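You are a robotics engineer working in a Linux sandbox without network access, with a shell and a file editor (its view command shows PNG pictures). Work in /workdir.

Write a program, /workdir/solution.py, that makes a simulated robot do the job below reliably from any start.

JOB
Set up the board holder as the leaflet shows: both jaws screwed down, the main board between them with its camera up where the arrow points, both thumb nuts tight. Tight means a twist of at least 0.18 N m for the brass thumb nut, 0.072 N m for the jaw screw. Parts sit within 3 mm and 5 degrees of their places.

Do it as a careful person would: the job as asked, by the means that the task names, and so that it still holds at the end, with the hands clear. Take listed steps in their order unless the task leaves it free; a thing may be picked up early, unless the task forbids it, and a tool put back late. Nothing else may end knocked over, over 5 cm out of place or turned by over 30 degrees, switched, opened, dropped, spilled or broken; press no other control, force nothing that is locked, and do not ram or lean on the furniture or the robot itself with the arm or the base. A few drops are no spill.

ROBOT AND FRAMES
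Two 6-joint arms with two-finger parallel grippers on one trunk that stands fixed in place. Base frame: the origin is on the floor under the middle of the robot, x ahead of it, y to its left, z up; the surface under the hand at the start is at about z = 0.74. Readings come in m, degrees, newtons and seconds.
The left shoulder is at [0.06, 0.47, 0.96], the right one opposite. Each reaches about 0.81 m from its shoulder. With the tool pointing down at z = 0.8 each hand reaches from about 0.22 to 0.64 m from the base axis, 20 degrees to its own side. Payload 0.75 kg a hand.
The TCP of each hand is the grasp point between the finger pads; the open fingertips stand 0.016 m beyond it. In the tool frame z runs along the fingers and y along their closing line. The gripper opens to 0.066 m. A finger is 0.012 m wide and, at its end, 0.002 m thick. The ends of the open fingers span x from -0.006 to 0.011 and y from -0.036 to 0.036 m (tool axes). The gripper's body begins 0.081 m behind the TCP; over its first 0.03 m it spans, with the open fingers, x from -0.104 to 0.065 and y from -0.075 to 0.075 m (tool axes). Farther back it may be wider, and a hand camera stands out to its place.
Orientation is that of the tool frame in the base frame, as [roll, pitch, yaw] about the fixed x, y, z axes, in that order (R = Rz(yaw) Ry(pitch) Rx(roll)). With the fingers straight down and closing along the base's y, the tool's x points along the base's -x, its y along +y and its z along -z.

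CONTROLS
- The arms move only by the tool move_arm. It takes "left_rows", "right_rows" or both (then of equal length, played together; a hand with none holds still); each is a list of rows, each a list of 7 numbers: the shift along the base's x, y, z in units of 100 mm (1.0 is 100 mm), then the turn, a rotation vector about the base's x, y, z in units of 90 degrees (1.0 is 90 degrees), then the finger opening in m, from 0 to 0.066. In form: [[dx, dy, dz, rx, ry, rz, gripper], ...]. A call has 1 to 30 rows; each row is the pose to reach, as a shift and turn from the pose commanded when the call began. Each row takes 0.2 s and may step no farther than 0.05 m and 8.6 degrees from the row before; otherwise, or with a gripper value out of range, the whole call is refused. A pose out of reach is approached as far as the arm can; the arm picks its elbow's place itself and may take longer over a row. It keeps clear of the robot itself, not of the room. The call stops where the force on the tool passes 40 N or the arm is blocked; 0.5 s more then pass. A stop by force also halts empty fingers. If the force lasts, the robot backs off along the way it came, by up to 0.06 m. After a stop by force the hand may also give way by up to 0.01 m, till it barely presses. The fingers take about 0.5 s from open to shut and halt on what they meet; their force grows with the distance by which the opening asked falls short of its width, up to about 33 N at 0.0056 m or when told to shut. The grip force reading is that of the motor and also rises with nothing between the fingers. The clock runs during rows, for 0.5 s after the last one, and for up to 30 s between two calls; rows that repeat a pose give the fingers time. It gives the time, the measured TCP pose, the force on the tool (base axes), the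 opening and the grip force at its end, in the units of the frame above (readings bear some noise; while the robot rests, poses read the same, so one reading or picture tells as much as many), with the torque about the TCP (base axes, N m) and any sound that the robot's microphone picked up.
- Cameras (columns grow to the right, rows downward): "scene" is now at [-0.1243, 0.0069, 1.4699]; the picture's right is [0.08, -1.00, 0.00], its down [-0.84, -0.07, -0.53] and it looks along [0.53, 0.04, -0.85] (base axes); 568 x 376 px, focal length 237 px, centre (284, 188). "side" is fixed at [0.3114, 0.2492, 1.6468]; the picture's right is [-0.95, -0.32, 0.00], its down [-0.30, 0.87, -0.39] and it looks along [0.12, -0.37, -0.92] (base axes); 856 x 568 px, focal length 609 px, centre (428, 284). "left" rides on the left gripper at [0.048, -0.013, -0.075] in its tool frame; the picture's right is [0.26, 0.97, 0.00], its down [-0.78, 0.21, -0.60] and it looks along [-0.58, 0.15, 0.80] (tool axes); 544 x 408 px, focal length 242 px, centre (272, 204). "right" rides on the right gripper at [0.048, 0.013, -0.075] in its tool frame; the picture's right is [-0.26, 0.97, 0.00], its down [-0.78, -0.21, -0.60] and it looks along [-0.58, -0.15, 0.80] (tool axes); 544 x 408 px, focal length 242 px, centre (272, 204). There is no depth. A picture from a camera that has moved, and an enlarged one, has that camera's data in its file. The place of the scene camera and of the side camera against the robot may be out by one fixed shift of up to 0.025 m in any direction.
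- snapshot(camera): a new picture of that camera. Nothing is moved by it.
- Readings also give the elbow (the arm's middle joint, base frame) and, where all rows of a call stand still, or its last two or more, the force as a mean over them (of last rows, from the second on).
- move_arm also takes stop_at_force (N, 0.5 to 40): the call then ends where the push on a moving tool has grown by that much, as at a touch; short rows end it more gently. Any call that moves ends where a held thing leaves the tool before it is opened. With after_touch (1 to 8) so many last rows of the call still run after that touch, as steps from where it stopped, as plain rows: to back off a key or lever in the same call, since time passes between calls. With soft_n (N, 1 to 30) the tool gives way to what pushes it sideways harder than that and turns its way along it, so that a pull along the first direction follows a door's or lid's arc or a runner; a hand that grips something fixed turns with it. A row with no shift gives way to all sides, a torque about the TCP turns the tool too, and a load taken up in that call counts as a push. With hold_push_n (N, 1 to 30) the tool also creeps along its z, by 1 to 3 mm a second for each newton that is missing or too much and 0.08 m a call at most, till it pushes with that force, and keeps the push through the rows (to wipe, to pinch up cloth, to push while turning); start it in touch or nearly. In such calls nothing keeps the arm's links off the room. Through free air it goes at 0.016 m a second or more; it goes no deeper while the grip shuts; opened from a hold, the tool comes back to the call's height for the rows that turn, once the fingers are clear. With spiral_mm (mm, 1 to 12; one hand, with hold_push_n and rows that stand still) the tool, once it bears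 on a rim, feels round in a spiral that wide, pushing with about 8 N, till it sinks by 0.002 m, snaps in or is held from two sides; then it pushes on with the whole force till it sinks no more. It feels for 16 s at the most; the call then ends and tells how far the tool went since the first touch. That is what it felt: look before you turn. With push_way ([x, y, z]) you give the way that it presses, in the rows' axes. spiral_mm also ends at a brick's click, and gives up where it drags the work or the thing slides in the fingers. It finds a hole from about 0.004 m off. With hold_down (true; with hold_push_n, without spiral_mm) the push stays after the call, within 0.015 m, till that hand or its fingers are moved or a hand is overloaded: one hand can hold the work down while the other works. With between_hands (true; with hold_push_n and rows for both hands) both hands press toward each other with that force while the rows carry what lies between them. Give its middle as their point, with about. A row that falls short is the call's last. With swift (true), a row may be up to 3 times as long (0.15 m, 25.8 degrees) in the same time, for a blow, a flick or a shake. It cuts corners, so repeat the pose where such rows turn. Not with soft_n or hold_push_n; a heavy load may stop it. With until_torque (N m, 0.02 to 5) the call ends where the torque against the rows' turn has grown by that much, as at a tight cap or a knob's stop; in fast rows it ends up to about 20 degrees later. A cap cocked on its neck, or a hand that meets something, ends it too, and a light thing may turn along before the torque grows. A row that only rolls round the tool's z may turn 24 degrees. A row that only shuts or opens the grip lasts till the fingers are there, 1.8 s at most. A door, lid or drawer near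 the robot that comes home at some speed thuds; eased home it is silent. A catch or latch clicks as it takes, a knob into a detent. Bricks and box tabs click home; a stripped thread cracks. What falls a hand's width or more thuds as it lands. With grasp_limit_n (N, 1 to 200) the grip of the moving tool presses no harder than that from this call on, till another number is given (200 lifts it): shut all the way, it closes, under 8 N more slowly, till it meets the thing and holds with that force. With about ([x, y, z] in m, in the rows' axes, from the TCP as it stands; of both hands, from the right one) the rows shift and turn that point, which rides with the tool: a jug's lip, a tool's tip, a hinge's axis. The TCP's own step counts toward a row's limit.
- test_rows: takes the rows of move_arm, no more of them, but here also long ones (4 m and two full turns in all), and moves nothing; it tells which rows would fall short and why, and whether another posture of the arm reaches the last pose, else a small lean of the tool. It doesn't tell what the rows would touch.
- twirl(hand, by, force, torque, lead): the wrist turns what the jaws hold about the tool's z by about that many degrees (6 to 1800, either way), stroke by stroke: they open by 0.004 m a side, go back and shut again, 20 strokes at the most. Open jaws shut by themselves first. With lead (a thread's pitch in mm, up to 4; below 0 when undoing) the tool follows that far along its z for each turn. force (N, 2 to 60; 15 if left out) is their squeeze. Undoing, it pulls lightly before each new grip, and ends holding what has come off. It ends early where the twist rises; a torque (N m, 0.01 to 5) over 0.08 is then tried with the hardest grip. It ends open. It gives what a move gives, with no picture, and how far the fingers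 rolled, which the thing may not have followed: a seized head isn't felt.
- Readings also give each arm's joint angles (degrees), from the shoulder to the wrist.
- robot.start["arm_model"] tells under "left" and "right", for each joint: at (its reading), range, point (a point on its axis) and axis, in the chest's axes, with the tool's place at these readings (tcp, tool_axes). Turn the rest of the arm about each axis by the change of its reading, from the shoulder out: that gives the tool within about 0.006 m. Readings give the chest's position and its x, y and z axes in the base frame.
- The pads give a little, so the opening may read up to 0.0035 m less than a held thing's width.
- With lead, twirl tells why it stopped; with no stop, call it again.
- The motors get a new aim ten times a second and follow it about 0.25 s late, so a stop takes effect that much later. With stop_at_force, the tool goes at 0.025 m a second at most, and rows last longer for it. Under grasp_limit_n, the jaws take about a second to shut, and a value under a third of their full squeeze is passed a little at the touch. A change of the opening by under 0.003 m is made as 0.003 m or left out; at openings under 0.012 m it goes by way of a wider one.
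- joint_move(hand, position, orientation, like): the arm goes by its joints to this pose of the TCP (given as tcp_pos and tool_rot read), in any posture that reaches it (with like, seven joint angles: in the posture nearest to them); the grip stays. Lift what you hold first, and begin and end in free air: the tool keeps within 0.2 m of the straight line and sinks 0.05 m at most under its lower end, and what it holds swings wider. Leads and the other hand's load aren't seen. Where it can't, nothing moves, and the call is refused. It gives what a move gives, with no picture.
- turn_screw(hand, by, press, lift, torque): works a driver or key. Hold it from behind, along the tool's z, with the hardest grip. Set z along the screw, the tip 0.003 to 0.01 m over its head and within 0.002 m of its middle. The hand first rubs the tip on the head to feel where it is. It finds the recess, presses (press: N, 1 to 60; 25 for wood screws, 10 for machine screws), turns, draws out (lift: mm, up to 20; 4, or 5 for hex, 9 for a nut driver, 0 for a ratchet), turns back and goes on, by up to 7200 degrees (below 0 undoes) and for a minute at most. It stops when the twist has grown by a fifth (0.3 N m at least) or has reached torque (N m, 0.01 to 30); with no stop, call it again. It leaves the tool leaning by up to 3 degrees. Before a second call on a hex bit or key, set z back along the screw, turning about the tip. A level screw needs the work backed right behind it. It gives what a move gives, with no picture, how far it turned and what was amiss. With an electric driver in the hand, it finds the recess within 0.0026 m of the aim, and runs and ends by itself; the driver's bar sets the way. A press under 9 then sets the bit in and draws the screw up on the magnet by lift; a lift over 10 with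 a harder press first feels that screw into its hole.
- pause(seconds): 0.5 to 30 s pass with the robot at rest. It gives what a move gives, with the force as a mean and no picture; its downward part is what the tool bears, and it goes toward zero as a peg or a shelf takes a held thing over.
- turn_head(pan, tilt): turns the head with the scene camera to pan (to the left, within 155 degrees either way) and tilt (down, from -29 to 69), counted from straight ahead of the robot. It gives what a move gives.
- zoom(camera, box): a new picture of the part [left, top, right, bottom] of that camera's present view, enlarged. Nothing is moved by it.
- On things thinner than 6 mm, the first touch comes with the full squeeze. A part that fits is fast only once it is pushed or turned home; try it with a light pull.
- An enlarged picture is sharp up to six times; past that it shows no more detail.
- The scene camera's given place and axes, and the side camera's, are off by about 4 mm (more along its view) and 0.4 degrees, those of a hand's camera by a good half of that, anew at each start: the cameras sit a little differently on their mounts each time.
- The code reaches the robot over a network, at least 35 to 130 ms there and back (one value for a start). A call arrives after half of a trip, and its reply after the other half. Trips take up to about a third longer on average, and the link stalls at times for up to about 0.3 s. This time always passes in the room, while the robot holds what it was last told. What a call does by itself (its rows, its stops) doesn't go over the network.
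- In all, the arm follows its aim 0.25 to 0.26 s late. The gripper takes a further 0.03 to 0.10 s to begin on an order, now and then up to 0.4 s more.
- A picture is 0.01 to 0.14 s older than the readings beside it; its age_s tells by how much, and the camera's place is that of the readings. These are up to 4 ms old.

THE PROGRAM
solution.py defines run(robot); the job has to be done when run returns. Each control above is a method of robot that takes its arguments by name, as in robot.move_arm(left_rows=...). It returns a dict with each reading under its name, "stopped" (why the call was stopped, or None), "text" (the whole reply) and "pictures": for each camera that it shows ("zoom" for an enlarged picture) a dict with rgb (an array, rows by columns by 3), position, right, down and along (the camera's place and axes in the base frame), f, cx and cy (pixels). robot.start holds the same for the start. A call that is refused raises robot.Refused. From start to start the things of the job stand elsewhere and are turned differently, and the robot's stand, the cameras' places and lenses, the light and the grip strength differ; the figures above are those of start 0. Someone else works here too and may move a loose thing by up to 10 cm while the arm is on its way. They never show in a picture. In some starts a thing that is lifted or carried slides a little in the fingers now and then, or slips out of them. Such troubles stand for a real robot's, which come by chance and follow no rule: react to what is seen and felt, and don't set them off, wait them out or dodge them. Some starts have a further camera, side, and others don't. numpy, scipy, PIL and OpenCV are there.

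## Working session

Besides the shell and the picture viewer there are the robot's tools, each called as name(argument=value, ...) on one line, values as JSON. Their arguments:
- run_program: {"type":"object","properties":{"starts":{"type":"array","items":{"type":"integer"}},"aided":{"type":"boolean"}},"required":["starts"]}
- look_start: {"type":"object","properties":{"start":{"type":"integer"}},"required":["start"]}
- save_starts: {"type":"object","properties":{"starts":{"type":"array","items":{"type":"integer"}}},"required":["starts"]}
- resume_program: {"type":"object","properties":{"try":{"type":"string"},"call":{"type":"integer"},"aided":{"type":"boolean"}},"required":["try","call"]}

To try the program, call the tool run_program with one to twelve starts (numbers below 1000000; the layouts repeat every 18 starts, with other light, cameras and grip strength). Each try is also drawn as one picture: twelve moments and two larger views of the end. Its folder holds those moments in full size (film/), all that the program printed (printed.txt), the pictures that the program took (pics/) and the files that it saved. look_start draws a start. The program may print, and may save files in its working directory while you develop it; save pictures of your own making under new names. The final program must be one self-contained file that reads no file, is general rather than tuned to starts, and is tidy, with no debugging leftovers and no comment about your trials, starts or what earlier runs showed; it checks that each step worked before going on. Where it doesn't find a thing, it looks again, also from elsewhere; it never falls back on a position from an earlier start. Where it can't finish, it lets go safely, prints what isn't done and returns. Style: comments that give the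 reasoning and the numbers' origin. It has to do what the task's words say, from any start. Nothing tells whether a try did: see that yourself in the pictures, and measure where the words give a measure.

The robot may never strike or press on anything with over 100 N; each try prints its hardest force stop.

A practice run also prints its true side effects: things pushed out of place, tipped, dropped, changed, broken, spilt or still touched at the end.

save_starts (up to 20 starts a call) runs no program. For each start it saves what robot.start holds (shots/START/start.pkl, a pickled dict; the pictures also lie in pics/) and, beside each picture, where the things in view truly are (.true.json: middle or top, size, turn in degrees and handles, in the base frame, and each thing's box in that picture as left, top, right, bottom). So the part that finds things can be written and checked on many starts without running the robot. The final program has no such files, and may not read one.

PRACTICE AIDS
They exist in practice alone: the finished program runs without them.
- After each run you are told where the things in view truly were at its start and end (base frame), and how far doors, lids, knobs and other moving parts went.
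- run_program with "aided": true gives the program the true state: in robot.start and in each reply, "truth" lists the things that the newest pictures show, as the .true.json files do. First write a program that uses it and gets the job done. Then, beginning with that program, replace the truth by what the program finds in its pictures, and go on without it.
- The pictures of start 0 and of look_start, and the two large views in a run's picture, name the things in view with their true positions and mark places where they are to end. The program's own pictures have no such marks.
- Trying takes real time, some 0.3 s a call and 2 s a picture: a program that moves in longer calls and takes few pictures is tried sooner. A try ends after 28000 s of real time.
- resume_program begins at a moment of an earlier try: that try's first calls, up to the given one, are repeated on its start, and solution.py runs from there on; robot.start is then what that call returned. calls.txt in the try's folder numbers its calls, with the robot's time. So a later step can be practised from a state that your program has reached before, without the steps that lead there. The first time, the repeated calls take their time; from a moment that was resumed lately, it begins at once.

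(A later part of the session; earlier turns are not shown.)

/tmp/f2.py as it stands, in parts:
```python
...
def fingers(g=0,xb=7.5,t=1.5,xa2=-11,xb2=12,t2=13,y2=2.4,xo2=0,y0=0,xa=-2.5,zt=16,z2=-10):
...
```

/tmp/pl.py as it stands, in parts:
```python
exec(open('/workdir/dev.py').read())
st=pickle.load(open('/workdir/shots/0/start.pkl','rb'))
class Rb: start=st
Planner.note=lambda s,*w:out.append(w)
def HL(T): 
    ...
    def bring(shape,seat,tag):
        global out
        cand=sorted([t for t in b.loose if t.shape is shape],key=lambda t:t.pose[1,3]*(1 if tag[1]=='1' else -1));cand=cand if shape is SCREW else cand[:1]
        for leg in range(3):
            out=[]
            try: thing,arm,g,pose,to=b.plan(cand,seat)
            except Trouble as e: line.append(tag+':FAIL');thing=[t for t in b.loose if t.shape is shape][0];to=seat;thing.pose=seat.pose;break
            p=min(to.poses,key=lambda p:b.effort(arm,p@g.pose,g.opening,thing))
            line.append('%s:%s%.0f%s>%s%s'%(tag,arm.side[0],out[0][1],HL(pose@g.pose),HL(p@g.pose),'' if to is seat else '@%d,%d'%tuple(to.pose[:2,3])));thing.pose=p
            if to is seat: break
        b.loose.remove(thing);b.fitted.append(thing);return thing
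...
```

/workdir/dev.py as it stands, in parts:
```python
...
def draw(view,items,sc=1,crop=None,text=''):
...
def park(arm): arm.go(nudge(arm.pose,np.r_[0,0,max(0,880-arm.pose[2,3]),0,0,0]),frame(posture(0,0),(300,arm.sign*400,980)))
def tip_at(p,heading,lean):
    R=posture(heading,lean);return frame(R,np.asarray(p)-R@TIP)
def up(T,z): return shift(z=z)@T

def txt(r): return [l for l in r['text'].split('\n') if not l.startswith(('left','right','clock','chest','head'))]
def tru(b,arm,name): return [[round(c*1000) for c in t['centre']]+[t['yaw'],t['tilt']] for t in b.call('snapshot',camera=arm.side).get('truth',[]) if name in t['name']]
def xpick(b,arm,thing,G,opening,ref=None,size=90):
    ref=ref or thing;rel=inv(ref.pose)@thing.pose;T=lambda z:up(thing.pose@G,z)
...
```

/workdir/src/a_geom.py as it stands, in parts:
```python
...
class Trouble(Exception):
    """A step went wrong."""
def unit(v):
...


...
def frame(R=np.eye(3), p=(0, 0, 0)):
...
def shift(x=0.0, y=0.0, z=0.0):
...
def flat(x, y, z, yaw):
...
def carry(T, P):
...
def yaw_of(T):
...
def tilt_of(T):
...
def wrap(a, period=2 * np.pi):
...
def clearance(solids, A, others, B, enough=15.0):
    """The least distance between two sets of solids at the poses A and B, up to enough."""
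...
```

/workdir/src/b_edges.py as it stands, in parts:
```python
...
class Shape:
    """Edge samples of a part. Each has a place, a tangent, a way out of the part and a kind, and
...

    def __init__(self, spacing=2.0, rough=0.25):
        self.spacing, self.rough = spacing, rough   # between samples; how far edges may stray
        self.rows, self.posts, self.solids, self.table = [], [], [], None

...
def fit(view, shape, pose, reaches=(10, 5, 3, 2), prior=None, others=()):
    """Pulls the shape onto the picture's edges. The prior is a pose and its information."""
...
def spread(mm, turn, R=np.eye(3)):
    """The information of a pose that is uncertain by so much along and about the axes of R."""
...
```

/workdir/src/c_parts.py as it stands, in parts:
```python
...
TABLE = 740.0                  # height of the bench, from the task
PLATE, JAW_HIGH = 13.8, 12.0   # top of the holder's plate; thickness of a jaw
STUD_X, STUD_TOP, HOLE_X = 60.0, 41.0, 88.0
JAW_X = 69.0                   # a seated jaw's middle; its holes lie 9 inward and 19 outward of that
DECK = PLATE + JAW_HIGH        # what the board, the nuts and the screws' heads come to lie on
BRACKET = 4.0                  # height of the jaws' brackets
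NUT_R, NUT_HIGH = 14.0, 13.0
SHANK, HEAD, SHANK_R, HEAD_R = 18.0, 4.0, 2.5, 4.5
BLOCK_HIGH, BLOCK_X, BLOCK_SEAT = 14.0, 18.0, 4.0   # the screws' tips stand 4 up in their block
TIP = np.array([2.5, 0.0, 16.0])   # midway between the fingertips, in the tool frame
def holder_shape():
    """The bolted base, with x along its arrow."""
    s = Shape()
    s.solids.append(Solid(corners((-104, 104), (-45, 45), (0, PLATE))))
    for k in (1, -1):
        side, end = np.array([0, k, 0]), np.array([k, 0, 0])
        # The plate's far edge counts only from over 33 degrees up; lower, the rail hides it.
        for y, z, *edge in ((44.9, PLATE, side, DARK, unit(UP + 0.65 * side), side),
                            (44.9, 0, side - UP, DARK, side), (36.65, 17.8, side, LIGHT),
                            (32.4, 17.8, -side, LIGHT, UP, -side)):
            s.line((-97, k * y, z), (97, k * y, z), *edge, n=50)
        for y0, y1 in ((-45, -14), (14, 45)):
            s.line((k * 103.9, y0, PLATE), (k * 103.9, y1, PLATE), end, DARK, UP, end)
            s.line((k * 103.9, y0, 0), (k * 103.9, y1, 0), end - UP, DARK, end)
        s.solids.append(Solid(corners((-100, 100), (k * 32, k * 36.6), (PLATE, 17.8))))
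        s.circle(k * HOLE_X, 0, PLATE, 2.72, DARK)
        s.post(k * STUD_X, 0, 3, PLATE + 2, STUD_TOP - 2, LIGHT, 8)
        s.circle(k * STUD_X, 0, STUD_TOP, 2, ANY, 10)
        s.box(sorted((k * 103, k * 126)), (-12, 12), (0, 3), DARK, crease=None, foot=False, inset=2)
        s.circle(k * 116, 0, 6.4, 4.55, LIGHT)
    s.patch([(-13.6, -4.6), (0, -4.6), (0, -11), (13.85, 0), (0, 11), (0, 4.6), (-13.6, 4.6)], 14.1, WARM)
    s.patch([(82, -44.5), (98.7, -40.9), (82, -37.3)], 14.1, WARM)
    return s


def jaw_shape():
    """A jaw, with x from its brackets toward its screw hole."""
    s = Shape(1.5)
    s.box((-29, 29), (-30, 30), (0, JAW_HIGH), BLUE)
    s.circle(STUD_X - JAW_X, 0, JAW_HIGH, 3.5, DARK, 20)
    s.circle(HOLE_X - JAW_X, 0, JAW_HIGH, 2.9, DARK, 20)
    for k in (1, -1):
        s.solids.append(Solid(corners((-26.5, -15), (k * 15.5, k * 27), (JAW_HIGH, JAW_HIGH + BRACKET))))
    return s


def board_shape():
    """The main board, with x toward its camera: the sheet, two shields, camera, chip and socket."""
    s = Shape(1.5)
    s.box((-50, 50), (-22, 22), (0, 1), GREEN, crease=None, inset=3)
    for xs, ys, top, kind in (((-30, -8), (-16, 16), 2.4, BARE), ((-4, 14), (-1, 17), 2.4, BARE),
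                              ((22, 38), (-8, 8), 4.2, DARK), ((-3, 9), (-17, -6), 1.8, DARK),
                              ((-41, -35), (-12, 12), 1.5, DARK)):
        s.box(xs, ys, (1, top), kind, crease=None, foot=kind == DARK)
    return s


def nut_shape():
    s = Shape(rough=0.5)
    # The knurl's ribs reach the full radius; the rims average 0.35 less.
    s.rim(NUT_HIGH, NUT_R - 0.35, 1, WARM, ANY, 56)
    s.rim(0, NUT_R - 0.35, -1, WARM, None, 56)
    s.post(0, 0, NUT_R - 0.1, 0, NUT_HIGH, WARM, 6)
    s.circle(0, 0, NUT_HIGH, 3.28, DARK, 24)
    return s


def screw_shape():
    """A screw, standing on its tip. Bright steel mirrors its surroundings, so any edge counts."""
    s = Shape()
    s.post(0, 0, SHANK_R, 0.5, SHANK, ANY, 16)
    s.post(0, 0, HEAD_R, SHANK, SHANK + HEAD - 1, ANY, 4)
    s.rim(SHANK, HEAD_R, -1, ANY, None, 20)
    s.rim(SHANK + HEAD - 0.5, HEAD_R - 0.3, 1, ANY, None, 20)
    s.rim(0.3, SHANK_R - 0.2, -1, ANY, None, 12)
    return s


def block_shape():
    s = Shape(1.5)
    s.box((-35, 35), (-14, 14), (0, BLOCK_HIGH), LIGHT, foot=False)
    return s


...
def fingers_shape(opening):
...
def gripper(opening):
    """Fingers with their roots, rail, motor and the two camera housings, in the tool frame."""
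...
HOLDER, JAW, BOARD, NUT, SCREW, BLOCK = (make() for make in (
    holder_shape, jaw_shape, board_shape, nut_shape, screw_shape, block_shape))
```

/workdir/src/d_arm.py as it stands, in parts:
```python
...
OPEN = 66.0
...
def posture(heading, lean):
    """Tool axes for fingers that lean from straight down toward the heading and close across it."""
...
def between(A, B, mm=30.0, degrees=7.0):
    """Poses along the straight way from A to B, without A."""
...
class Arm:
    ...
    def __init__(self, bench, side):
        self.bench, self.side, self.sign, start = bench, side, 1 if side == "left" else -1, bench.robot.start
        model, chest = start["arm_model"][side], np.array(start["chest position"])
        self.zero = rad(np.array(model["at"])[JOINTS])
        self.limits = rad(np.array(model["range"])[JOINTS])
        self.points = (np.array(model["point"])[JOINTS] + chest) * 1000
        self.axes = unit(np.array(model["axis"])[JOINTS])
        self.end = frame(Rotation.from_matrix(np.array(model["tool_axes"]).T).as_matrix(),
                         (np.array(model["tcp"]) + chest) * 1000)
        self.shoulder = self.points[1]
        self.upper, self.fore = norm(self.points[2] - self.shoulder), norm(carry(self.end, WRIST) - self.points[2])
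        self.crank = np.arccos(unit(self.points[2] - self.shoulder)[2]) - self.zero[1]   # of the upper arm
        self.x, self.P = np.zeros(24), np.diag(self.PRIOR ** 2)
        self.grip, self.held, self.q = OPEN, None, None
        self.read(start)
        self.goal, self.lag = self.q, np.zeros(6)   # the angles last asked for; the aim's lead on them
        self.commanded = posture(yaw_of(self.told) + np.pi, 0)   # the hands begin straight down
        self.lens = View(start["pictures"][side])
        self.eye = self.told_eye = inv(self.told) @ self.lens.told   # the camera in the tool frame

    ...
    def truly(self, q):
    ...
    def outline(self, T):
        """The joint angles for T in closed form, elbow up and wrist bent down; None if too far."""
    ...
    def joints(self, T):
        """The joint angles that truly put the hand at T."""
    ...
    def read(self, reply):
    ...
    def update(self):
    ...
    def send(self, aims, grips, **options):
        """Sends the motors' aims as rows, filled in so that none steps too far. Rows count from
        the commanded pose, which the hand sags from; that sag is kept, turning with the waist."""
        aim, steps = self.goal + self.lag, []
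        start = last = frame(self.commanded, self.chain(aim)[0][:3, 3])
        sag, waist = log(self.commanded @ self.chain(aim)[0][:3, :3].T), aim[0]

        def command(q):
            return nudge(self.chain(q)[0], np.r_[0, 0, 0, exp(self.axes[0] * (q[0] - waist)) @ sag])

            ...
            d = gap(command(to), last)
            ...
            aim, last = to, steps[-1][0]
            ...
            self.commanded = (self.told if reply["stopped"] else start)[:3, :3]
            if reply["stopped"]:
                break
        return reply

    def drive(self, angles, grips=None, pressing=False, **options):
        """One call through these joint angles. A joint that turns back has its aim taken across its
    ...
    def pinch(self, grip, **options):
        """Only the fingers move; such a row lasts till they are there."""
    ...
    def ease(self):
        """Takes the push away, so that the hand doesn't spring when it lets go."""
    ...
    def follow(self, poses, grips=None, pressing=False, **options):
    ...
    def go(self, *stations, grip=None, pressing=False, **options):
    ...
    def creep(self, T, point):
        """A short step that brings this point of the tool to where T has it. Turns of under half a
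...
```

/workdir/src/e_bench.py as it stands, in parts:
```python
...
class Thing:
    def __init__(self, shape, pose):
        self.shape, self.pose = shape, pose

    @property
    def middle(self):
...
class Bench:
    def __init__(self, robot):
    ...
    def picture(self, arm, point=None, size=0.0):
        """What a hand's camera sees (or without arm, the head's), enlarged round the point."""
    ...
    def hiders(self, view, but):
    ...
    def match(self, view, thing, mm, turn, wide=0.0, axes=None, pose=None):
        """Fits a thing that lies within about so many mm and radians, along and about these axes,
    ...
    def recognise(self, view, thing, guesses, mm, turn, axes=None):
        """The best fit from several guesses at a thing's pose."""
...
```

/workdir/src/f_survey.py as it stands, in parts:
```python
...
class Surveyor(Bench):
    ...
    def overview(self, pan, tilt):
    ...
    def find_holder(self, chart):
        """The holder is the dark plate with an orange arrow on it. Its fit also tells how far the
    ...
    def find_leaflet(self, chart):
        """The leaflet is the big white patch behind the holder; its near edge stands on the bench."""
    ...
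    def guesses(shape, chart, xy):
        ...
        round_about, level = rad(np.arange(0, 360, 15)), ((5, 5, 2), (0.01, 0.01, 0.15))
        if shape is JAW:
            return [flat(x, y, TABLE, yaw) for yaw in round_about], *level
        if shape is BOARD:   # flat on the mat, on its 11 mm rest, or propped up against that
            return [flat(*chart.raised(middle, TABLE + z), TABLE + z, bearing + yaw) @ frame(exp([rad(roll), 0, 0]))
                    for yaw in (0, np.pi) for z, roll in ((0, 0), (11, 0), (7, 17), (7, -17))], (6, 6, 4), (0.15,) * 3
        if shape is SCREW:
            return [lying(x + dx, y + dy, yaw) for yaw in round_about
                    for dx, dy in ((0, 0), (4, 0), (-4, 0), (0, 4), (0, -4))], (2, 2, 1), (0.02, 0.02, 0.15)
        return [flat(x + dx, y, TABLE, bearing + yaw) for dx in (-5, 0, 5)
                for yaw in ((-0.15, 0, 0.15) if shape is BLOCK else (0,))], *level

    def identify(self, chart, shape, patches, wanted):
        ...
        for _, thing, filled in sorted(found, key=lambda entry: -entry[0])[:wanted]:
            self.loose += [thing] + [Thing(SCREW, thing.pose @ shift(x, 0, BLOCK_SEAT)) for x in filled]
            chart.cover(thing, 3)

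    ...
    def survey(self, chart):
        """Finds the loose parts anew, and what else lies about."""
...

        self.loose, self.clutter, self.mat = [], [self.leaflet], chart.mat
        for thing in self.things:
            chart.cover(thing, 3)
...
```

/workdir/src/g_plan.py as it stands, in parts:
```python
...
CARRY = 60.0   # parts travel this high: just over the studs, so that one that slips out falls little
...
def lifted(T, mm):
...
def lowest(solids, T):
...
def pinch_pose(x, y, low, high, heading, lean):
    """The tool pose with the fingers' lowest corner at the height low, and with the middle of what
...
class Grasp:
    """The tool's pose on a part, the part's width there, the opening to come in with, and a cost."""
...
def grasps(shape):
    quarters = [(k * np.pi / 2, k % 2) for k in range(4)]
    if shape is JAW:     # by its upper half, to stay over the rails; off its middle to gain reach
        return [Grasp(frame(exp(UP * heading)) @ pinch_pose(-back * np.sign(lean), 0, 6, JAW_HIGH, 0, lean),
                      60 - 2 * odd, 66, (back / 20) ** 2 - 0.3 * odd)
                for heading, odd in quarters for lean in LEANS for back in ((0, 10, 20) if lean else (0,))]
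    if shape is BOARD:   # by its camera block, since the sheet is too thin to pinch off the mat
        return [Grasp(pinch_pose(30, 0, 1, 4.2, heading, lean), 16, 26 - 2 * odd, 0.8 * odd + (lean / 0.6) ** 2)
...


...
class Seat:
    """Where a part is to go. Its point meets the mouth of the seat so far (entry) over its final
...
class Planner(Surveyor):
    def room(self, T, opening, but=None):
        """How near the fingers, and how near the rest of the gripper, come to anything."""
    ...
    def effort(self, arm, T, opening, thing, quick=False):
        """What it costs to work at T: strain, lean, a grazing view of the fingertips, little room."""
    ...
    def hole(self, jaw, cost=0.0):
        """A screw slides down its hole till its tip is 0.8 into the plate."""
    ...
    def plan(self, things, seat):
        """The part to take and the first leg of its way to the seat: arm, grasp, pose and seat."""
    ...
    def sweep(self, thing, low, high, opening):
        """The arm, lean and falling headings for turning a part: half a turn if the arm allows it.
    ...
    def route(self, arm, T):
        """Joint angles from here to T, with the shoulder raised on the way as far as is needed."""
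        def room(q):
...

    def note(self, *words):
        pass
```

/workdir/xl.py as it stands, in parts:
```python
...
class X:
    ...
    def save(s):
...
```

```bash
cd /workdir; sed -i "s/tag\[1\]=='1'/tag[1:]=='1'/" /tmp/pl.py; (python /tmp/pl.py 0 3 4 5 7 10 > /tmp/o1 2>&1 &) ; python /tmp/pl.py 11 12 14 15 16 2>&1 | cut -c1-330; sleep 5; cut -c1-330 /tmp/o1
```

```text
11 17s J-1:l20(h-4 l34)>(h-60 l35)@470,-120 J-1:r12(h119 l47)>(h0 l47) J1:r0(h-96 l-14)>(h180 l-14) S1:l9(h-119 l34)>(h-45 l35)@586,10 S1:r4(h-165 l-43)>(h-90 l-43) Tr3(l20 140) S-1:l20(h30 l41)>(h29 l41)@420,254 S-1:l3(h-150 l40)>(h165 l-43) Tl8(l41 59) B:r2(h-18 l20)>(h0 l20) N-1:r2(h-14 l-36)>(h-119 l-36) Tr8(l41 59) N1:r0(h4
12 5s J-1:l2(h-30 l28)>(h0 l28) J1:r-0(h145 l0)>(h0 l0) S1:r3(h75 l35)>(h135 l35) Tr2(l10 180) S-1:l0(h105 l20)>(h-45 l20) Tl3(l28 110) B:r0(h-89 l0)>(h-90 l0) N-1:r0(h45 l-14)>(h-105 l-15) Tr3(l20 110) N1:r0(h-135 l0)>(h-180 l0) Tr2(l0 180)
14 10s J-1:l4(h111 l-36)>(h180 l-36) J1:r-0(h-109 l0)>(h180 l0) S1:l5(h75 l28)>(h-45 l28)@536,10 S1:r1(h59 l28)>(h119 l27) Tr2(l0 180) S-1:l8(h-172 l-3)>(h29 l-3)@360,214 S-1:l3(h-150 l40)>(h90 l-43) Tl5(l35 90) B:r0(h91 l10)>(h90 l10) N-1:r1(h-180 l20)>(h45 l20) Tr5(l28 80) N1:r0(h-135 l0)>(h-119 l0) Tr2(l0 180)
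15 17s J-1:l14(h-65 l28)>(h-90 l28)@430,-20 J-1:r10(h90 l47)>(h0 l47) J1:r0(h-92 l-15)>(h180 l-14) S1:l9(h-119 l34)>(h-45 l35)@586,10 S1:r4(h-165 l-43)>(h-90 l-43) Tr3(l20 140) S-1:l3(h-119 l34)>(h-45 l35) Tl8(l41 59) B:r2(h-31 l20)>(h0 l20) N-1:r2(h0 l-36)>(h-119 l-36) Tr8(l41 59) N1:r0(h29 l-14)>(h-119 l-14) Tr3(l28 119)
16 11s J-1:l-0(h-86 l0)>(h180 l0) J1:r4(h16 l20)>(h150 l20)@490,-260 J1:r1(h59 l-28)>(h180 l-28) S1:l0(h-165 l20)>(h-45 l20) Tr3(l20 110) S-1:l0(h-180 l0)>(h-180 l0) Tl2(l10 180) B:l0(h-100 l9)>(h-90 l10) N-1:l1(h-59 l20)>(h-150 l20) Tl2(l0 180) N1:r0(h-180 l20)>(h45 l20) Tl3(l28 119)
0 11s J-1:l-0(h37 l9)>(h0 l10) J1:r-0(h103 l0)>(h0 l0) S1:l4(h105 l10)>(h-45 l10)@486,60 S1:r1(h59 l28)>(h135 l28) Tr2(l0 180) S-1:l0(h-180 l10)>(h-45 l10) Tl2(l10 149) B:r0(h77 l10)>(h90 l10) N-1:r1(h-14 l-28)>(h-150 l-28) Tl3(l20 130) N1:r0(h-90 l0)>(h-165 l0) Tr2(l0 180)
3 4s J-1:l1(h-173 l-28)>(h90 l-28) J1:r1(h98 l20)>(h0 l20) S1:l5(h29 l-43)>(h150 l-43) Tr3(l28 119) S-1:l0(h-180 l10)>(h-29 l10) Tl2(l10 150) B:r4(h-177 l-35)>(h180 l-36) N-1:l0(h150 l-14)>(h119 l-14) Tl3(l20 119) N1:r1(h-165 l20)>(h45 l20) Tr4(l28 90)
4 10s J-1:r7(h-119 l-36)>(h180 l-36) J1:r-0(h-7 l0)>(h0 l0) S1:r1(h59 l28)>(h-75 l28) Tr2(l10 180) S-1:l3(h-135 l35)>(h-59 l35) Tr4(l28 100) B:r0(h61 l0)>(h90 l0) N-1:r0(h14 l-14)>(h-119 l-14) Tr3(l28 119) N1:r0(h14 l0)>(h-180 l0) Tr2(l0 180)
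5 8s J-1:l-0(h103 l10)>(h0 l10) J1:r1(h66 l20)>(h0 l20) S1:l5(h29 l-43)>(h150 l-43) Tr3(l28 119) S-1:l0(h-180 l10)>(h-29 l10) Tl2(l10 150) B:r5(h116 l35)>(h90 l35) N-1:r3(h29 l10)>(h59 l10)@370,0 N-1:l0(h-59 l10)>(h-45 l10) Tl3(l20 119) N1:r1(h-105 l20)>(h45 l20) Tr4(l28 90)
7 13s J-1:FAIL J1:r-0(h-77 l0)>(h180 l0) S1:r3(h-135 l-43)>(h-75 l-43) Tr2(l0 180) S-1:l1(h75 l28)>(h-45 l28) Tl5(l35 90) B:r0(h102 l10)>(h90 l10) N-1:r1(h-105 l20)>(h45 l20) Tr5(l28 80) N1:r0(h-135 l0)>(h-119 l0) Tr2(l0 180)
10 8s J-1:l-0(h-83 l0)>(h180 l0) J1:r-0(h-175 l0)>(h0 l0) S1:l3(h-180 l35)>(h-75 l35) Tr2(l0 180) S-1:l0(h-180 l0)>(h-180 l0) Tl2(l0 180) B:r0(h77 l0)>(h90 l0) N-1:r0(h29 l-14)>(h-105 l-15) Tl2(l0 180) N1:r0(h29 l0)>(h-180 l0) Tr2(l0 180)
```

```bash
cd /workdir; python - <<'E'
s=open('src/g_plan.py').read()
s=s.replace('''    if shape is JAW:     # by its upper half, to stay over the rails; off its middle to gain reach
        return [Grasp(frame(exp(UP * heading)) @ pinch_pose(-back * np.sign(lean), 0, 6, JAW_HIGH, 0, lean),
                      60 - 2 * odd, 66, (back / 20) ** 2 - 0.3 * odd)
                for heading, odd in quarters for lean in LEANS for back in ((0, 10, 20) if lean else (0,))]
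''','''    if shape is JAW:
        # By its upper half, to stay over the rails. Reach is gained by taking it off its middle, and
        # askew by less than the pads' friction angle.
        ways = [(0, 0, 0)] + [(lean, back, 0) for lean in LEANS[1:] for back in (0, 10, 20)]
        ways += [(lean, 16, skew) for lean in LEANS if abs(lean) > 0.4 for skew in rad([-11, 11])]
        return [Grasp(flat(0, 0, 0, heading) @ pinch_pose(-back * np.sign(lean), 0, 6, JAW_HIGH, skew, lean),
                      60 - 2 * odd + bool(skew), OPEN, (back / 20) ** 2 - 0.3 * odd + (4 - 2 * odd) * bool(skew))
                for heading, odd in quarters for lean, back, skew in ways]
''')
open('src/g_plan.py','w').write(s)
s=open('src/d_arm.py').read()
s=s.replace('''            if reply["stopped"]:
                break
        return reply
''','''            if reply["stopped"]:
                break
        return reply
''')
open('src/d_arm.py','w').write(s)
E
cat > src/h_hands.py <<'E'


# ----------------------------------------------------------------------------------------------
# Handling: taking a part, setting it into its seat, and turning it
# ----------------------------------------------------------------------------------------------

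LEVEL = (0.006, 0.006)   # radians by which a part that stands flat may seem to tilt


class Hands(Planner):
    def check(self, arm, reply=None):
        if arm.held and arm.width < arm.gripped - 4:
            arm.held = None
            raise Trouble("it slipped out of the fingers")
        if reply and reply["stopped"]:
            raise Trouble("the %s arm was stopped: %s" % (arm.side, reply["stopped"]))

    def rise(self, arm):
        """Straight up to the carrying height, or by the shoulder alone at the end of the reach."""
        low = min([lowest(gripper(round(arm.width)), arm.pose)]
                  + [lowest(thing.shape.solids, thing.pose) for thing in [arm.held] if thing])
        lack = TABLE + CARRY - low
        if lack > 8 and arm.outline(lifted(arm.pose, lack)) is not None:
            self.check(arm, arm.go(lifted(arm.pose, lack / 4), lifted(arm.pose, lack)))
        elif lack > 8:
            self.check(arm, arm.drive([arm.q - np.eye(6)[1] * lack / 700 * k for k in (0.3, 1)]))

    def travel(self, arm, T, grip=None):
        """Over to T, coming down on it from the carrying height."""
        for other in self.arms:
            if other is not arm:
                self.park(other)
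        self.rise(arm)
        low = min([lowest(gripper(round(arm.width)), T)]
                  + [lowest(thing.shape.solids, T @ arm.hold) for thing in [arm.held] if thing])
        over = lifted(T, max(0.0, TABLE + CARRY - low))
        over = over if arm.outline(over) is not None else lifted(T, max(0.0, TABLE + STUD_TOP + 5 - low))
        arm.parked = False
        self.check(arm, arm.drive(self.route(arm, over) + [arm.joints(P) for P in between(over, T, 20)], grip))

    def park(self, arm):
        """Beside the mat, out of the head's view and of the other arm's way."""
        if not arm.parked:
            self.rise(arm)
            self.check(arm, arm.drive(self.route(arm, frame(posture(0, 0), (300, arm.sign * 400, 980)))))
            arm.parked = True

    def find_fingers(self, arm, view, reach):
        """The fingers' outline tells where the hand's camera truly sits against them."""
        view.blockers, tool = [], inv(arm.eye)
        seen = fit(view, fingers_shape(arm.width), tool, reach, (tool, spread(2.5, rad(0.3))))
        self.note("eye", seen.share, gap(inv(seen.pose), arm.eye)[:3])
        if seen.share > 0.85:
            arm.eye = inv(seen.pose)

    def calibrate(self, arm):
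        """Looks at the holder from three sides, from so far off that no error can bring a knock."""
        point, probe = carry(self.holder.pose, UP * PLATE), Thing(HOLDER, None)
        bearing, good = np.arctan2(*(point - arm.shoulder)[1::-1]), 0
        for swing in rad([0, 35, -35, 70, -70]):
            # The fingers hide the middle of the picture, so the holder is put a little under it.
            axes = [posture(bearing + swing, lean) for lean in rad([10, 20, 30, 40])]
            poses = [frame(R, point - R @ (arm.eye[:3, 3] + 220 * unit([-0.42, arm.sign * 0.08, 0.9]))) for R in axes]
            costs = [self.effort(arm, T, OPEN, probe) + 99 * (self.room(shift(25) @ T, OPEN)[1] < 19) for T in poses]
            if min(costs) < 20 and good < 3:
                self.travel(arm, poses[np.argmin(costs)], OPEN)
                good += self.register(self.picture(arm), 15 if good else 60)
        if not good:
            raise Trouble("the %s hand's camera doesn't make out the holder" % arm.side)
        arm.calibrated = True

    def spot(self, arm, thing, mm):
        """Finds a loose part in the hand's picture, within so many mm of where it should be."""
        base = thing.base or thing
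        if base in self.fitted:
            self.register(self.picture(arm))
        view = self.picture(arm, thing.middle, 2 * base.shape.solids[0].radius + 4 * mm + 20)
        if base not in self.fitted:
            tilt = (0.04, 0.04) if base.shape is BOARD else LEVEL
            seen = self.match(view, base, (mm, mm, min(mm, 1.5)), (*tilt, mm / 60), 4 * mm * (mm > 3))
            self.note("spot", seen.share, gap(seen.place, base.pose), view=view, things=[(base, seen.place)])
            if not seen.good:
                raise Trouble("it isn't where it was")
            thing.pose, base.pose = seen.place @ inv(base.pose) @ thing.pose, seen.place
        if thing.base:
            seen = self.match(view, thing, (0.3, 0.3, 0.5), (0.03, 0.03, 0.001))
            self.note("on base", seen.share, gap(seen.place, thing.pose), view=view, things=[(thing, seen.place)])
            if seen.share < 0.55:
                raise Trouble("it isn't where it was")
            thing.pose = seen.place

    def inspect(self, arm, view):
        """Finds how the part sits in the fingers. It can slide and swing between the pads only."""
        thing, pads = arm.held, arm.pose @ shift(*TIP - UP * 2)
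        loose = (1.5, 0.4, 1.5), (0.02, 0.06, 0.03), pads
        seen = self.match(view, thing, *loose[:2], axes=pads)
        if seen.share < 0.8:
            slides = [frame(exp([0, swing, 0]), (x, 0, z)) for swing in rad(np.arange(-36, 37, 9))
                      for x, z in ((0, 0), (4, 0), (-4, 0), (0, 4))]
            seen = self.recognise(view, thing, [pads @ slide @ inv(pads) @ thing.pose for slide in slides], *loose)
        self.note("held", seen.share, seen.count, gap(seen.place, thing.pose), view=view, things=[(thing, seen.place)])
        if seen.good:
            arm.hold = inv(arm.pose) @ seen.place
            arm.update()
        return seen.good

    def close_up(self, arm):
        return self.picture(arm, arm.held.middle, 3 * arm.held.shape.solids[0].radius + 20)

    def pick(self, arm, thing, grasp):
        def at(z):
            return lifted(thing.pose @ grasp.pose, z)

        self.travel(arm, at(45), grasp.opening)
        self.spot(arm, thing, 6)
        self.check(arm, arm.go(at(30), at(15)))
        self.spot(arm, thing, 1.5)
        for z in (7, 3, 0, 0):
            if z or norm(gap(arm.pose, at(0))[:3]) > 1:
                arm.creep(at(z), TIP)
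        if thing.shape is BOARD or tilt_of(thing.pose) > 1:   # so low that the tips have to touch down
            arm.go(lifted(arm.truly(arm.goal)[0], at(-1.5)[2, 3] - arm.pose[2, 3]), pressing=True)
        miss = inv(arm.pose) @ at(0)
        arm.pinch(0)
        self.note("grip", gap(miss, np.eye(4)), arm.width, arm.squeeze)
        if not -4 < arm.width - grasp.width < 2.5:
            arm.pinch(grasp.opening)
            raise Trouble("the fingers didn't get hold of it")
        # Closing centres the part between the pads and squares it up to them.
        arm.held, arm.gripped, arm.opening, thing.base = thing, arm.width, grasp.opening, None
        arm.hold = shift(*(carry(miss, TIP) - TIP) * (1, 0, 1)) @ inv(grasp.pose)
        self.check(arm, arm.go(*(lifted(arm.pose, z) for z in (3, 7, 12, 18, 30))))
        if not self.inspect(arm, self.close_up(arm)):
            raise Trouble("it doesn't sit in the fingers as it should")

    def sink(self, arm, off, depth, step=1.5, give=2.6):
        """Feels down by short steps till the point that off() tells of is so deep, or is held up:
        it then trails its aim by give, which is a push of some 2 N."""
        level = off()[2]
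        while off()[2] > -depth:
            level -= step
            aim = shift(*-0.6 * off()[:2], -step) @ arm.truly(arm.goal)[0]
            self.check(arm, arm.go(aim, pressing=True))
            self.note(" sink", level, off())
            if off()[2] - level > give:
                return False
        return True

    def let_go(self, arm):
        arm.ease()
        arm.pinch(arm.opening)
        arm.held = None
        arm.go(lifted(arm.pose, 6), lifted(arm.pose, 25))

    def put(self, arm, seat):
        """Sets the held part into its seat; it stays in the fingers."""
        thing = arm.held
        pose = min(seat.poses, key=lambda pose: self.effort(arm, pose @ inv(arm.hold), arm.opening, thing))
        bottom = carry(pose, seat.point)
        mouth = bottom + UP * seat.entry

        def at(z):
            return shift(*(mouth - bottom + UP * z)) @ pose @ inv(arm.hold)

        def off():
            return carry(thing.pose, seat.point) - mouth

        def look():
            self.register(self.picture(arm))
            view = self.close_up(arm) if thing.shape is not SCREW else self.picture(arm, mouth + UP * 6, 75)
            self.inspect(arm, view)
            if seat.guide.shape is JAW:
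                seen = self.match(view, seat.guide, 0.7, (*LEVEL, 0.02))
                self.note("guide", seen.share, gap(seen.place, seat.guide.pose), view=view, things=[(seat.guide, seen.place)])
                mouth[:] = carry(seen.place if seen.good else seat.guide.pose, (HOLE_X - JAW_X, 0, JAW_HIGH))

        self.travel(arm, at(20))
        if seat.guide is None:
            self.check(arm, arm.go(at(10), at(5)))
            self.sink(arm, off, 8, 2, 3.2)
            return
        look()
        for attempt in range(10):
            self.check(arm, arm.go(at(7)))
            look()
            for z in (4, 2.5, 2.5, 2.5, 2.5, 2.5):
                arm.creep(at(z), carry(arm.hold, seat.point))
                self.note(" aim", off())
                if z < 3 and norm(off()[:2]) < 0.35:
                    break
            if self.sink(arm, off, min(4.0, seat.entry - 1.5)):
                break
            look()
            self.note("blocked", off())
            arm.go(lifted(arm.pose, 3))
        else:
            raise Trouble("it doesn't go in")
        mouth[:2] = bottom[:2]
        if seat.entry > 14:
            self.check(arm, arm.go(at(-10), at(7 - seat.entry)))
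        self.sink(arm, off, seat.entry + 3, 2, 3.2)
        self.note("down", off(), seat.entry)

    def gauge(self, arm, thing, pose, mm, turn):
        """Looks at a part on the holder that should be at about this pose."""
        self.register(self.picture(arm))
        view = self.picture(arm, carry(pose, thing.shape.solids[0].middle), 3 * thing.shape.solids[0].radius + 20)
        seen = self.match(view, thing, mm, turn, pose=pose)
        self.note("gauge", seen.share, gap(seen.place, pose), view=view, things=[(thing, seen.place)])
        return seen

    def tighten(self, thing):
        nut = thing.shape is NUT
        pitch, torque, width, opening = (1.0, 0.24, 2 * NUT_R, 36) if nut else (0.8, 0.08, 2 * HEAD_R, 17)
        home = TABLE + DECK + (1 if nut else -SHANK)
        x, y = thing.pose[:2, 3]

        def span(z):
            return (z + 6, z + NUT_HIGH) if nut else (max(z + SHANK - 1.5, TABLE + DECK + 0.7), z + SHANK + HEAD)

        arm, lean, first, last = self.sweep(thing, *span(home), opening)
        arc = np.linspace(first, last, round(deg(first - last) / 7.5) + 1)

        def at(heading, z=0.0):
            return lifted(pinch_pose(x, y, *span(thing.pose[2, 3]), heading, lean), z)

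        def measure():
            seen = self.gauge(arm, thing, thing.pose, (0.15, 0.15, 1.5), (0.01, 0.01, 0.001))
            if seen.good:
                thing.pose = shift(x, y, max(home, seen.place[2, 3]))
            return seen.good

        self.ready(arm)
        for heading in (last, first):
            self.travel(arm, at(heading, 22), opening)
            measure()
        arm.go(at(first, 8), at(first, 3))
        turned, stops = 0.0, 0
        while turned < rad(360 * 12):
            for _ in range(3):
                arm.creep(at(first), TIP)
                if norm(carry(arm.pose, TIP) - carry(at(first), TIP)) < 1:
                    break
            miss = carry(arm.pose, TIP) - carry(at(first), TIP)
            arm.pinch(0)
            held, before = arm.width, arm.pose
            fall = pitch * (first - arc) / 2 / np.pi + 1.2
            reply = arm.follow([at(h, -z) for h, z in zip(arc[1:], fall[1:])], pressing=True, until_torque=torque)
            step = wrap(yaw_of(before @ inv(arm.pose)) - 1.5) + 1.5
            self.note("stroke", deg(step), miss, held, arm.width, carry(arm.pose, TIP) - carry(at(first - step), TIP), arm.torque, reply["stopped"])
            turned += step
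            thing.pose = shift(x, y, max(home, thing.pose[2, 3] - pitch * step / 2 / np.pi))
            stops += bool(reply["stopped"])
            arm.ease()
            arm.pinch(opening)
            if stops >= 3:
                break
            arm.follow([at(h, 2.5) for h in np.linspace(first - step, first, int(deg(step) / 7.5) + 2)])
            if turned // (2 * np.pi) > (turned - step) // (2 * np.pi) or reply["stopped"]:
                measure()
        arm.go(lifted(arm.pose, 6), lifted(arm.pose, 25))
        measure()
        self.note("tight", deg(turned), thing.pose[2, 3] - home)

    def ready(self, arm):
        if not arm.calibrated:
            self.calibrate(arm)
E
cat > src/i_job.py <<'E'


# ----------------------------------------------------------------------------------------------
# The job, in the leaflet's order
# ----------------------------------------------------------------------------------------------

class Job(Hands):
    def look_round(self, pan=0, tilt=52):
        for arm in self.arms:
            self.park(arm)
        chart = self.overview(pan, tilt)
        if self.holder is None:
            if not self.find_holder(chart):
                raise Trouble("the holder isn't in view")
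            chart = self.overview(pan, tilt)
        if self.leaflet is None and not self.find_leaflet(chart):
            raise Trouble("the leaflet isn't in view")
        self.survey(chart)
        self.note("survey", [(thing.shape.name, thing.middle.round()) for thing in self.loose])

    def bring(self, shape, seat):
        """Takes a loose part to the seat, by way of halts if no hand reaches both ends."""
        for leg in range(4):
            self.look_round()
            things = [thing for thing in self.loose if thing.shape is shape]
            if not things:
                raise Trouble("no loose %s is in view" % shape.name)
            if shape is not SCREW:   # the one on the seat's side
                things = [max(things, key=lambda thing: thing.pose[1, 3] * (seat.pose - self.holder.pose)[1, 3])]
            thing, arm, grasp, pose, to = self.plan(things, seat)
            if not arm.calibrated:
                self.calibrate(arm)
                thing, arm, grasp, pose, to = self.plan(things, seat)
                self.ready(arm)
            thing.pose = pose
            self.pick(arm, thing, grasp)
            self.put(arm, to)
            self.let_go(arm)
            if to.guide is not None:
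                seen = self.gauge(arm, thing, flat(*to.pose[:3, 3], yaw_of(thing.pose)), 1.5, 0.03)
                thing.pose, thing.base = to.pose, to.guide
                if shape is JAW:
                    thing.pose = flat(*seen.place[:2, 3], to.pose[2, 3], yaw_of(seen.place))
            if to is seat:
                self.loose.remove(thing)
                self.fitted.append(thing)
                return thing
        raise Trouble("it takes too many halts")

    def work(self):
        for arm in self.arms:
            self.find_fingers(arm, arm.lens, (24, 12, 6, 3, 2))
        self.look_round()
        H = self.holder.pose
        jaws = [self.bring(JAW, Seat(JAW, H @ flat(k * JAW_X, 0, PLATE, np.pi * (k < 0)), self.holder,
                                     STUD_TOP - PLATE, (STUD_X - JAW_X, 0, 0))) for k in (-1, 1)]
        for jaw in jaws[::-1]:
            self.tighten(self.bring(SCREW, self.hole(jaw)))
        self.bring(BOARD, Seat(BOARD, H @ shift(z=DECK), self.holder, BRACKET))
        for k in (-1, 1):
            self.tighten(self.bring(NUT, Seat(NUT, H @ shift(k * STUD_X, 0, 33.3), self.holder, STUD_TOP - 33.3)))
        for arm in self.arms:
            self.park(arm)


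def run(robot):
    Job(robot).work()
E
python - <<'E'
s=open('/workdir/src/e_bench.py').read()
s=s.replace('''    def __init__(self, shape, pose):
        self.shape, self.pose = shape, pose
''','''    def __init__(self, shape, pose, base=None):
        self.shape, self.pose, self.base = shape, pose, base   # base: the thing that it stands in
''')
open('/workdir/src/e_bench.py','w').write(s)
s=open('/workdir/src/d_arm.py').read()
s=s.replace("        self.grip, self.held, self.q = OPEN, None, None\n","        self.grip, self.held, self.q, self.parked, self.calibrated = OPEN, None, None, False, False\n")
open('/workdir/src/d_arm.py','w').write(s)
s=open('/workdir/src/f_survey.py').read()
s=s.replace("Thing(SCREW, thing.pose @ shift(x, 0, BLOCK_SEAT))","Thing(SCREW, thing.pose @ shift(x, 0, BLOCK_SEAT), thing)")
s=s.replace("        self.loose, self.clutter, self.mat = [], [self.leaflet], chart.mat\n","        self.loose = [thing for thing in self.loose if thing.base in self.fitted]\n        self.clutter, self.mat = [self.leaflet], chart.mat\n")
open('/workdir/src/f_survey.py','w').write(s)
s=open('/workdir/src/c_parts.py').read()
s=s.replace('''    """A jaw, with x from its brackets toward its screw hole."""
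    s = Shape(1.5)''','''    """A jaw, with x from its brackets toward its screw hole."""
    s = Shape("jaw", 1.5)''').replace('''socket."""
    s = Shape(1.5)''','''socket."""
    s = Shape("board", 1.5)''').replace("s = Shape(rough=0.5)",'s = Shape("thumb nut", rough=0.5)').replace('''any edge counts."""
    s = Shape()''','''any edge counts."""
    s = Shape("screw")''').replace('''def block_shape():
    s = Shape(1.5)''','''def block_shape():
    s = Shape("block", 1.5)''').replace('''along its arrow."""
    s = Shape()''','''along its arrow."""
    s = Shape("holder")''')
open('/workdir/src/c_parts.py','w').write(s)
s=open('/workdir/src/b_edges.py').read()
s=s.replace('''    def __init__(self, spacing=2.0, rough=0.25):
        self.spacing, self.rough = spacing, rough   #''','''    def __init__(self, name="", spacing=2.0, rough=0.25):
        self.name, self.spacing, self.rough = name, spacing, rough   #''')
open('/workdir/src/b_edges.py','w').write(s)
s=open('/workdir/src/g_plan.py').read()
s=s.replace("def note(self, *words):","def note(self, *words, **more):")
open('/workdir/src/g_plan.py','w').write(s)
# dev hooks
s=open('/workdir/dev.py').read()
s=s[:s.index('_n=[0]')]+'''def tip_at(p,heading,lean):
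    R=posture(heading,lean);return frame(R,np.asarray(p)-R@TIP)
def txt(r): return [l for l in r['text'].split('\\n') if not l.startswith(('left','right','clock','chest','head'))]
def HL(T):
    y=T[:3,1];h=np.arctan2(-y[0],y[1]);return '(h%d l%d)'%(deg(h),deg(np.arctan2(T[:3,2]@[np.cos(h),np.sin(h),0],-T[2,2])))
'''
open('/workdir/dev.py','w').write(s)
E
cat > hook.py <<'E'
"""development logging around the source parts"""
exec(open('/workdir/dev.py').read())
import traceback
_n=[0];_log=open('log.txt','w');_t0=time.time();_calls=[0,0.0]
def _fmt(w):
    if isinstance(w,np.ndarray) and w.shape==(6,): w=w*[1,1,1,57.3,57.3,57.3]
    if isinstance(w,np.ndarray): return '['+' '.join('%.2f'%x if abs(w).max()<.9 else '%.1f'%x for x in w.ravel())+']'
    if isinstance(w,(float,np.floating)): return '%.2f'%w
    if isinstance(w,(list,tuple)): return '('+' '.join(map(_fmt,w))+')'
    return str(w)[:70]
def _note(self,*words,view=None,things=()):
    line=' '.join(map(_fmt,words))
    if view is not None:
        _n[0]+=1;line+=' #%d'%_n[0]
        im=draw(view,[(t.shape,inv(view.camera)@p,self.hiders(view,t)) for t,p in things],text='%d %s'%(_n[0],words[0]))
        Image.fromarray(im).save('d%03d.jpg'%_n[0],quality=88)
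    _log.write('c%d %s\n'%(_calls[0],line));_log.flush()
Planner.note=_note
_call=Bench.call
def call(self,control,**a):
    r=_call(self,control,**a);_calls[0]+=1;_calls[1]=r.get('clock',_calls[1]);self.last=r
    if 'truth' in r: self.truth=r['truth']
    return r
Bench.call=call
_reg=Bench.register
def register(self,view,span=0):
    old=view.arm.pose;g=_reg(self,view,span);self.note('reg',view.arm.side[0],g,gap(view.arm.pose,old),HL(view.arm.pose),**({} if g else dict(view=view,things=[(self.holder,self.holder.pose)])));return g
Bench.register=register
def _wrap(name):
    f=getattr(Job,name)
    def g(self,*a,**k):
        self.note('==',name,*[x.side if isinstance(x,Arm) else x.shape.name if isinstance(x,Thing) else HL(a[1].pose@x.pose) if isinstance(x,Grasp) else x.pose[:3,3] if isinstance(x,Seat) else '' for x in a],'t=%d/%d'%(_calls[1],time.time()-_t0))
        try: return f(self,*a,**k)
        except Trouble as e: self.note('!!',name,e);raise
    setattr(Job,name,g)
for _m in('pick','put','tighten','calibrate'): _wrap(_m)
_run=run
def run(robot):
    try: _run(robot)
    except BaseException: s=traceback.format_exc();_log.write(s);print(s[-600:])
    _log.write('end t=%d/%d\n'%(_calls[1],time.time()-_t0));_log.flush()
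E
echo "exec(open('/workdir/hook.py').read())" > solution.py; sed -i 's/lambda s,\*w:out/lambda s,*w,**k:out/' /tmp/pl.py; python /tmp/pl.py 7 15 | cut -c1-150
```

```text
7 15s J-1:l11(h-175 l-36)>(h18 l-36)@370,80 J-1:r2(h-150 l-36)>(h180 l-36) J1:r-0(h-77 l0)>(h180 l0) S1:r3(h-135 l-43)>(h-75 l-43) Tr2(l0 180) S-1:l1(
15 11s J-1:l9(h-65 l28)>(h-90 l28)@430,-20 J-1:r5(h-79 l-36)>(h-169 l-35) J1:r0(h-92 l-15)>(h180 l-14) S1:l9(h-119 l34)>(h-45 l35)@586,10 S1:r4(h-165 
```

run_program(starts=[26])

```text
start 26: the program ran to its end; ended at 0 s after 0 calls; force stops 0; side effects: none; picture: runs/028_start26/film.png
truly, at the start (base frame, m): blue holder jaw middle [0.426, 0.185, 0.748], turned -176.0 degrees; blue holder jaw middle [0.476, -0.284, 0.748], turned -30.0 degrees; green main board middle [0.317, -0.036, 0.742], turned -59.0 degrees; jaw screw middle [0.37, 0.155, 0.755], turned -90.0 degrees; jaw screw middle [0.37, 0.119, 0.755], turned -90.0 degrees; brass thumb nut middle [0.328, -0.216, 0.746], turned -89.0 degrees; brass thumb nut middle [0.42, -0.377, 0.746], turned -143.0 degrees; stubby screwdriver middle [0.308, 0.086, 0.756], turned -65.0 degrees; leaflet middle [0.721, -0.05, 0.873], turned -76.0 degrees
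truly, at the end (base frame, m): blue holder jaw middle [0.426, 0.185, 0.748], turned -176.0 degrees; blue holder jaw middle [0.476, -0.284, 0.748], turned -30.0 degrees; green main board middle [0.317, -0.036, 0.742], turned -59.0 degrees; jaw screw middle [0.37, 0.155, 0.755], turned -90.0 degrees; jaw screw middle [0.37, 0.119, 0.755], turned -90.0 degrees; brass thumb nut middle [0.328, -0.216, 0.746], turned -89.0 degrees; brass thumb nut middle [0.42, -0.377, 0.746], turned -143.0 degrees; stubby screwdriver middle [0.308, 0.086, 0.756], turned -65.0 degrees; leaflet middle [0.721, -0.05, 0.873], turned -76.0 degrees
ive(self.route(arm, frame(posture(0, 0), (300, arm.sign * 400, 980)))))
                              ~~~~~~~~~~^^^^^^^^^^^^^^^^^^^^^^^^^^^^^^^^^^^^^^^^^^^^^^^^^^^^^^^
  File "/workdir/src/g_plan.py", line 212, in route
    need = min(13.0, room(start) - 3, room(end) - 3)
                     ~~~~^^^^^^^
  File "/workdir/src/g_plan.py", line 208, in room
    return min(min(lowest(solids, pose) - TABLE, clearance(solids, pose, thing.shape.solids, thing.pose))
               for solids, pose in loads for thing in self.things if thing is not arm.held)
ValueError: min() iterable argument is empty
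```

```bash
cd /workdir; python - <<'E'
s=open('src/g_plan.py').read()
s=s.replace('''            return min(min(lowest(solids, pose) - TABLE, clearance(solids, pose, thing.shape.solids, thing.pose))
                       for solids, pose in loads for thing in self.things if thing is not arm.held)
''','''            return min([lowest(solids, pose) - TABLE for solids, pose in loads]
                       + [clearance(solids, pose, thing.shape.solids, thing.pose)
                          for solids, pose in loads for thing in self.things if thing is not arm.held])
''')
open('src/g_plan.py','w').write(s)
E
```

```text
(no output)
```

run_program(starts=[26])

```text
start 26: the program ran to its end; ended at 42 s after 36 calls; force stops 0; side effects: none; picture: runs/029_start26/film.png
truly, at the start (base frame, m): blue holder jaw middle [0.426, 0.185, 0.748], turned -176.0 degrees; blue holder jaw middle [0.476, -0.284, 0.748], turned -30.0 degrees; green main board middle [0.317, -0.036, 0.742], turned -59.0 degrees; jaw screw middle [0.37, 0.155, 0.755], turned -90.0 degrees; jaw screw middle [0.37, 0.119, 0.755], turned -90.0 degrees; brass thumb nut middle [0.328, -0.216, 0.746], turned -89.0 degrees; brass thumb nut middle [0.42, -0.377, 0.746], turned -143.0 degrees; stubby screwdriver middle [0.308, 0.086, 0.756], turned -65.0 degrees; leaflet middle [0.721, -0.05, 0.873], turned -76.0 degrees
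truly, at the end (base frame, m): blue holder jaw middle [0.451, 0.123, 0.748], turned -178.0 degrees; blue holder jaw middle [0.476, -0.284, 0.748], turned -30.0 degrees; green main board middle [0.317, -0.036, 0.742], turned -59.0 degrees; jaw screw middle [0.37, 0.155, 0.755], turned -90.0 degrees; jaw screw middle [0.37, 0.119, 0.755], turned -90.0 degrees; brass thumb nut middle [0.328, -0.216, 0.746], turned -89.0 degrees; brass thumb nut middle [0.42, -0.377, 0.746], turned -143.0 degrees; stubby screwdriver middle [0.308, 0.086, 0.756], turned -65.0 degrees; leaflet middle [0.721, -0.05, 0.873], turned -76.0 degrees; yellow screwdriver middle [0.317, -0.785, 0.81], turned 137.0 degrees
^^^^^^^^^^^^^^^^^^^^^^^^^^^^^^
                                 STUD_TOP - PLATE, (STUD_X - JAW_X, 0, 0))) for k in (-1, 1)]
                                 ^^^^^^^^^^^^^^^^^^^^^^^^^^^^^^^^^^^^^^^^^^
  File "/workdir/src/i_job.py", line 36, in bring
    self.pick(arm, thing, grasp)
    ~~~~~~~~~^^^^^^^^^^^^^^^^^^^
  File "<string>", line 33, in g
  File "/workdir/src/h_hands.py", line 117, in pick
    self.spot(arm, thing, 1.5)
    ~~~~~~~~~^^^^^^^^^^^^^^^^^
  File "/workdir/src/h_hands.py", line 83, in spot
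    raise Trouble("it isn't where it was")
<run_path>.Trouble: it isn't where it was
```

```bash
cd /workdir; d=$(ls -d runs/* | tail -1); wc -l $d/log.txt; head -150 $d/log.txt | cut -c1-170
```

```text
35 runs/029_start26/log.txt
c0 eye 1.00 [-2.4 1.5 0.3]
c0 eye 0.98 [0.5 2.8 -3.6]
c16 survey ((jaw [482.0 -280.0 742.0]) (jaw [434.0 192.0 743.0]) (thumb nut [422.0 -370.0 746.0]) (thumb nut [331.0 -209.0 746.0]) (board [320.0 -30.0 742.0]) (block [377
c26 survey ((jaw [482.0 -280.0 742.0]) (jaw [434.0 192.0 743.0]) (thumb nut [422.0 -370.0 746.0]) (thumb nut [331.0 -209.0 747.0]) (board [321.0 -30.0 740.0]) (block [377
c26 plan 0.21 left 60 True
c26 == calibrate left t=17/22
c28 reg l True [9.2 17.9 -1.1 3.0 1.8 -2.9] (h-58 l5)
c30 reg l True [0.4 -0.9 -0.6 0.1 -0.0 0.3] (h-19 l20)
c32 reg l True [0.8 -0.2 -1.0 -0.1 0.5 -0.3] (h-90 l19)
c32 plan 0.28 left 60 True
c32 == pick left jaw (h3 l10) t=34/30
c34 spot 1.00 [1.6 -7.4 1.7 -0.1 0.2 0.3] #1
c36 spot 0.00 [0.00 0.00 0.00 -0.00 0.00 -0.00] #2
c36 !! pick it isn't where it was
Traceback (most recent call last):
  File "<string>", line 39, in run
  File "/workdir/src/i_job.py", line 67, in run
    Job(robot).work()
    ~~~~~~~~~~~~~~~^^
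  File "/workdir/src/i_job.py", line 55, in work
    jaws = [self.bring(JAW, Seat(JAW, H @ flat(k * JAW_X, 0, PLATE, np.pi * (k < 0)), self.holder,
            ~~~~~~~~~~^^^^^^^^^^^^^^^^^^^^^^^^^^^^^^^^^^^^^^^^^^^^^^^^^^^^^^^^^^^^^^^^^^^^^^^^^^^^
  File "/workdir/src/i_job.py", line 36, in bring
    self.pick(arm, thing, grasp)
    ~~~~~~~~~^^^^^^^^^^^^^^^^^^^
  File "<string>", line 33, in g
  File "/workdir/src/h_hands.py", line 117, in pick
    self.spot(arm, thing, 1.5)
    ~~~~~~~~~^^^^^^^^^^^^^^^^^
  File "/workdir/src/h_hands.py", line 83, in spot
    raise Trouble("it isn't where it was")
<run_path>.Trouble: it isn't where it was
end t=41/35
```

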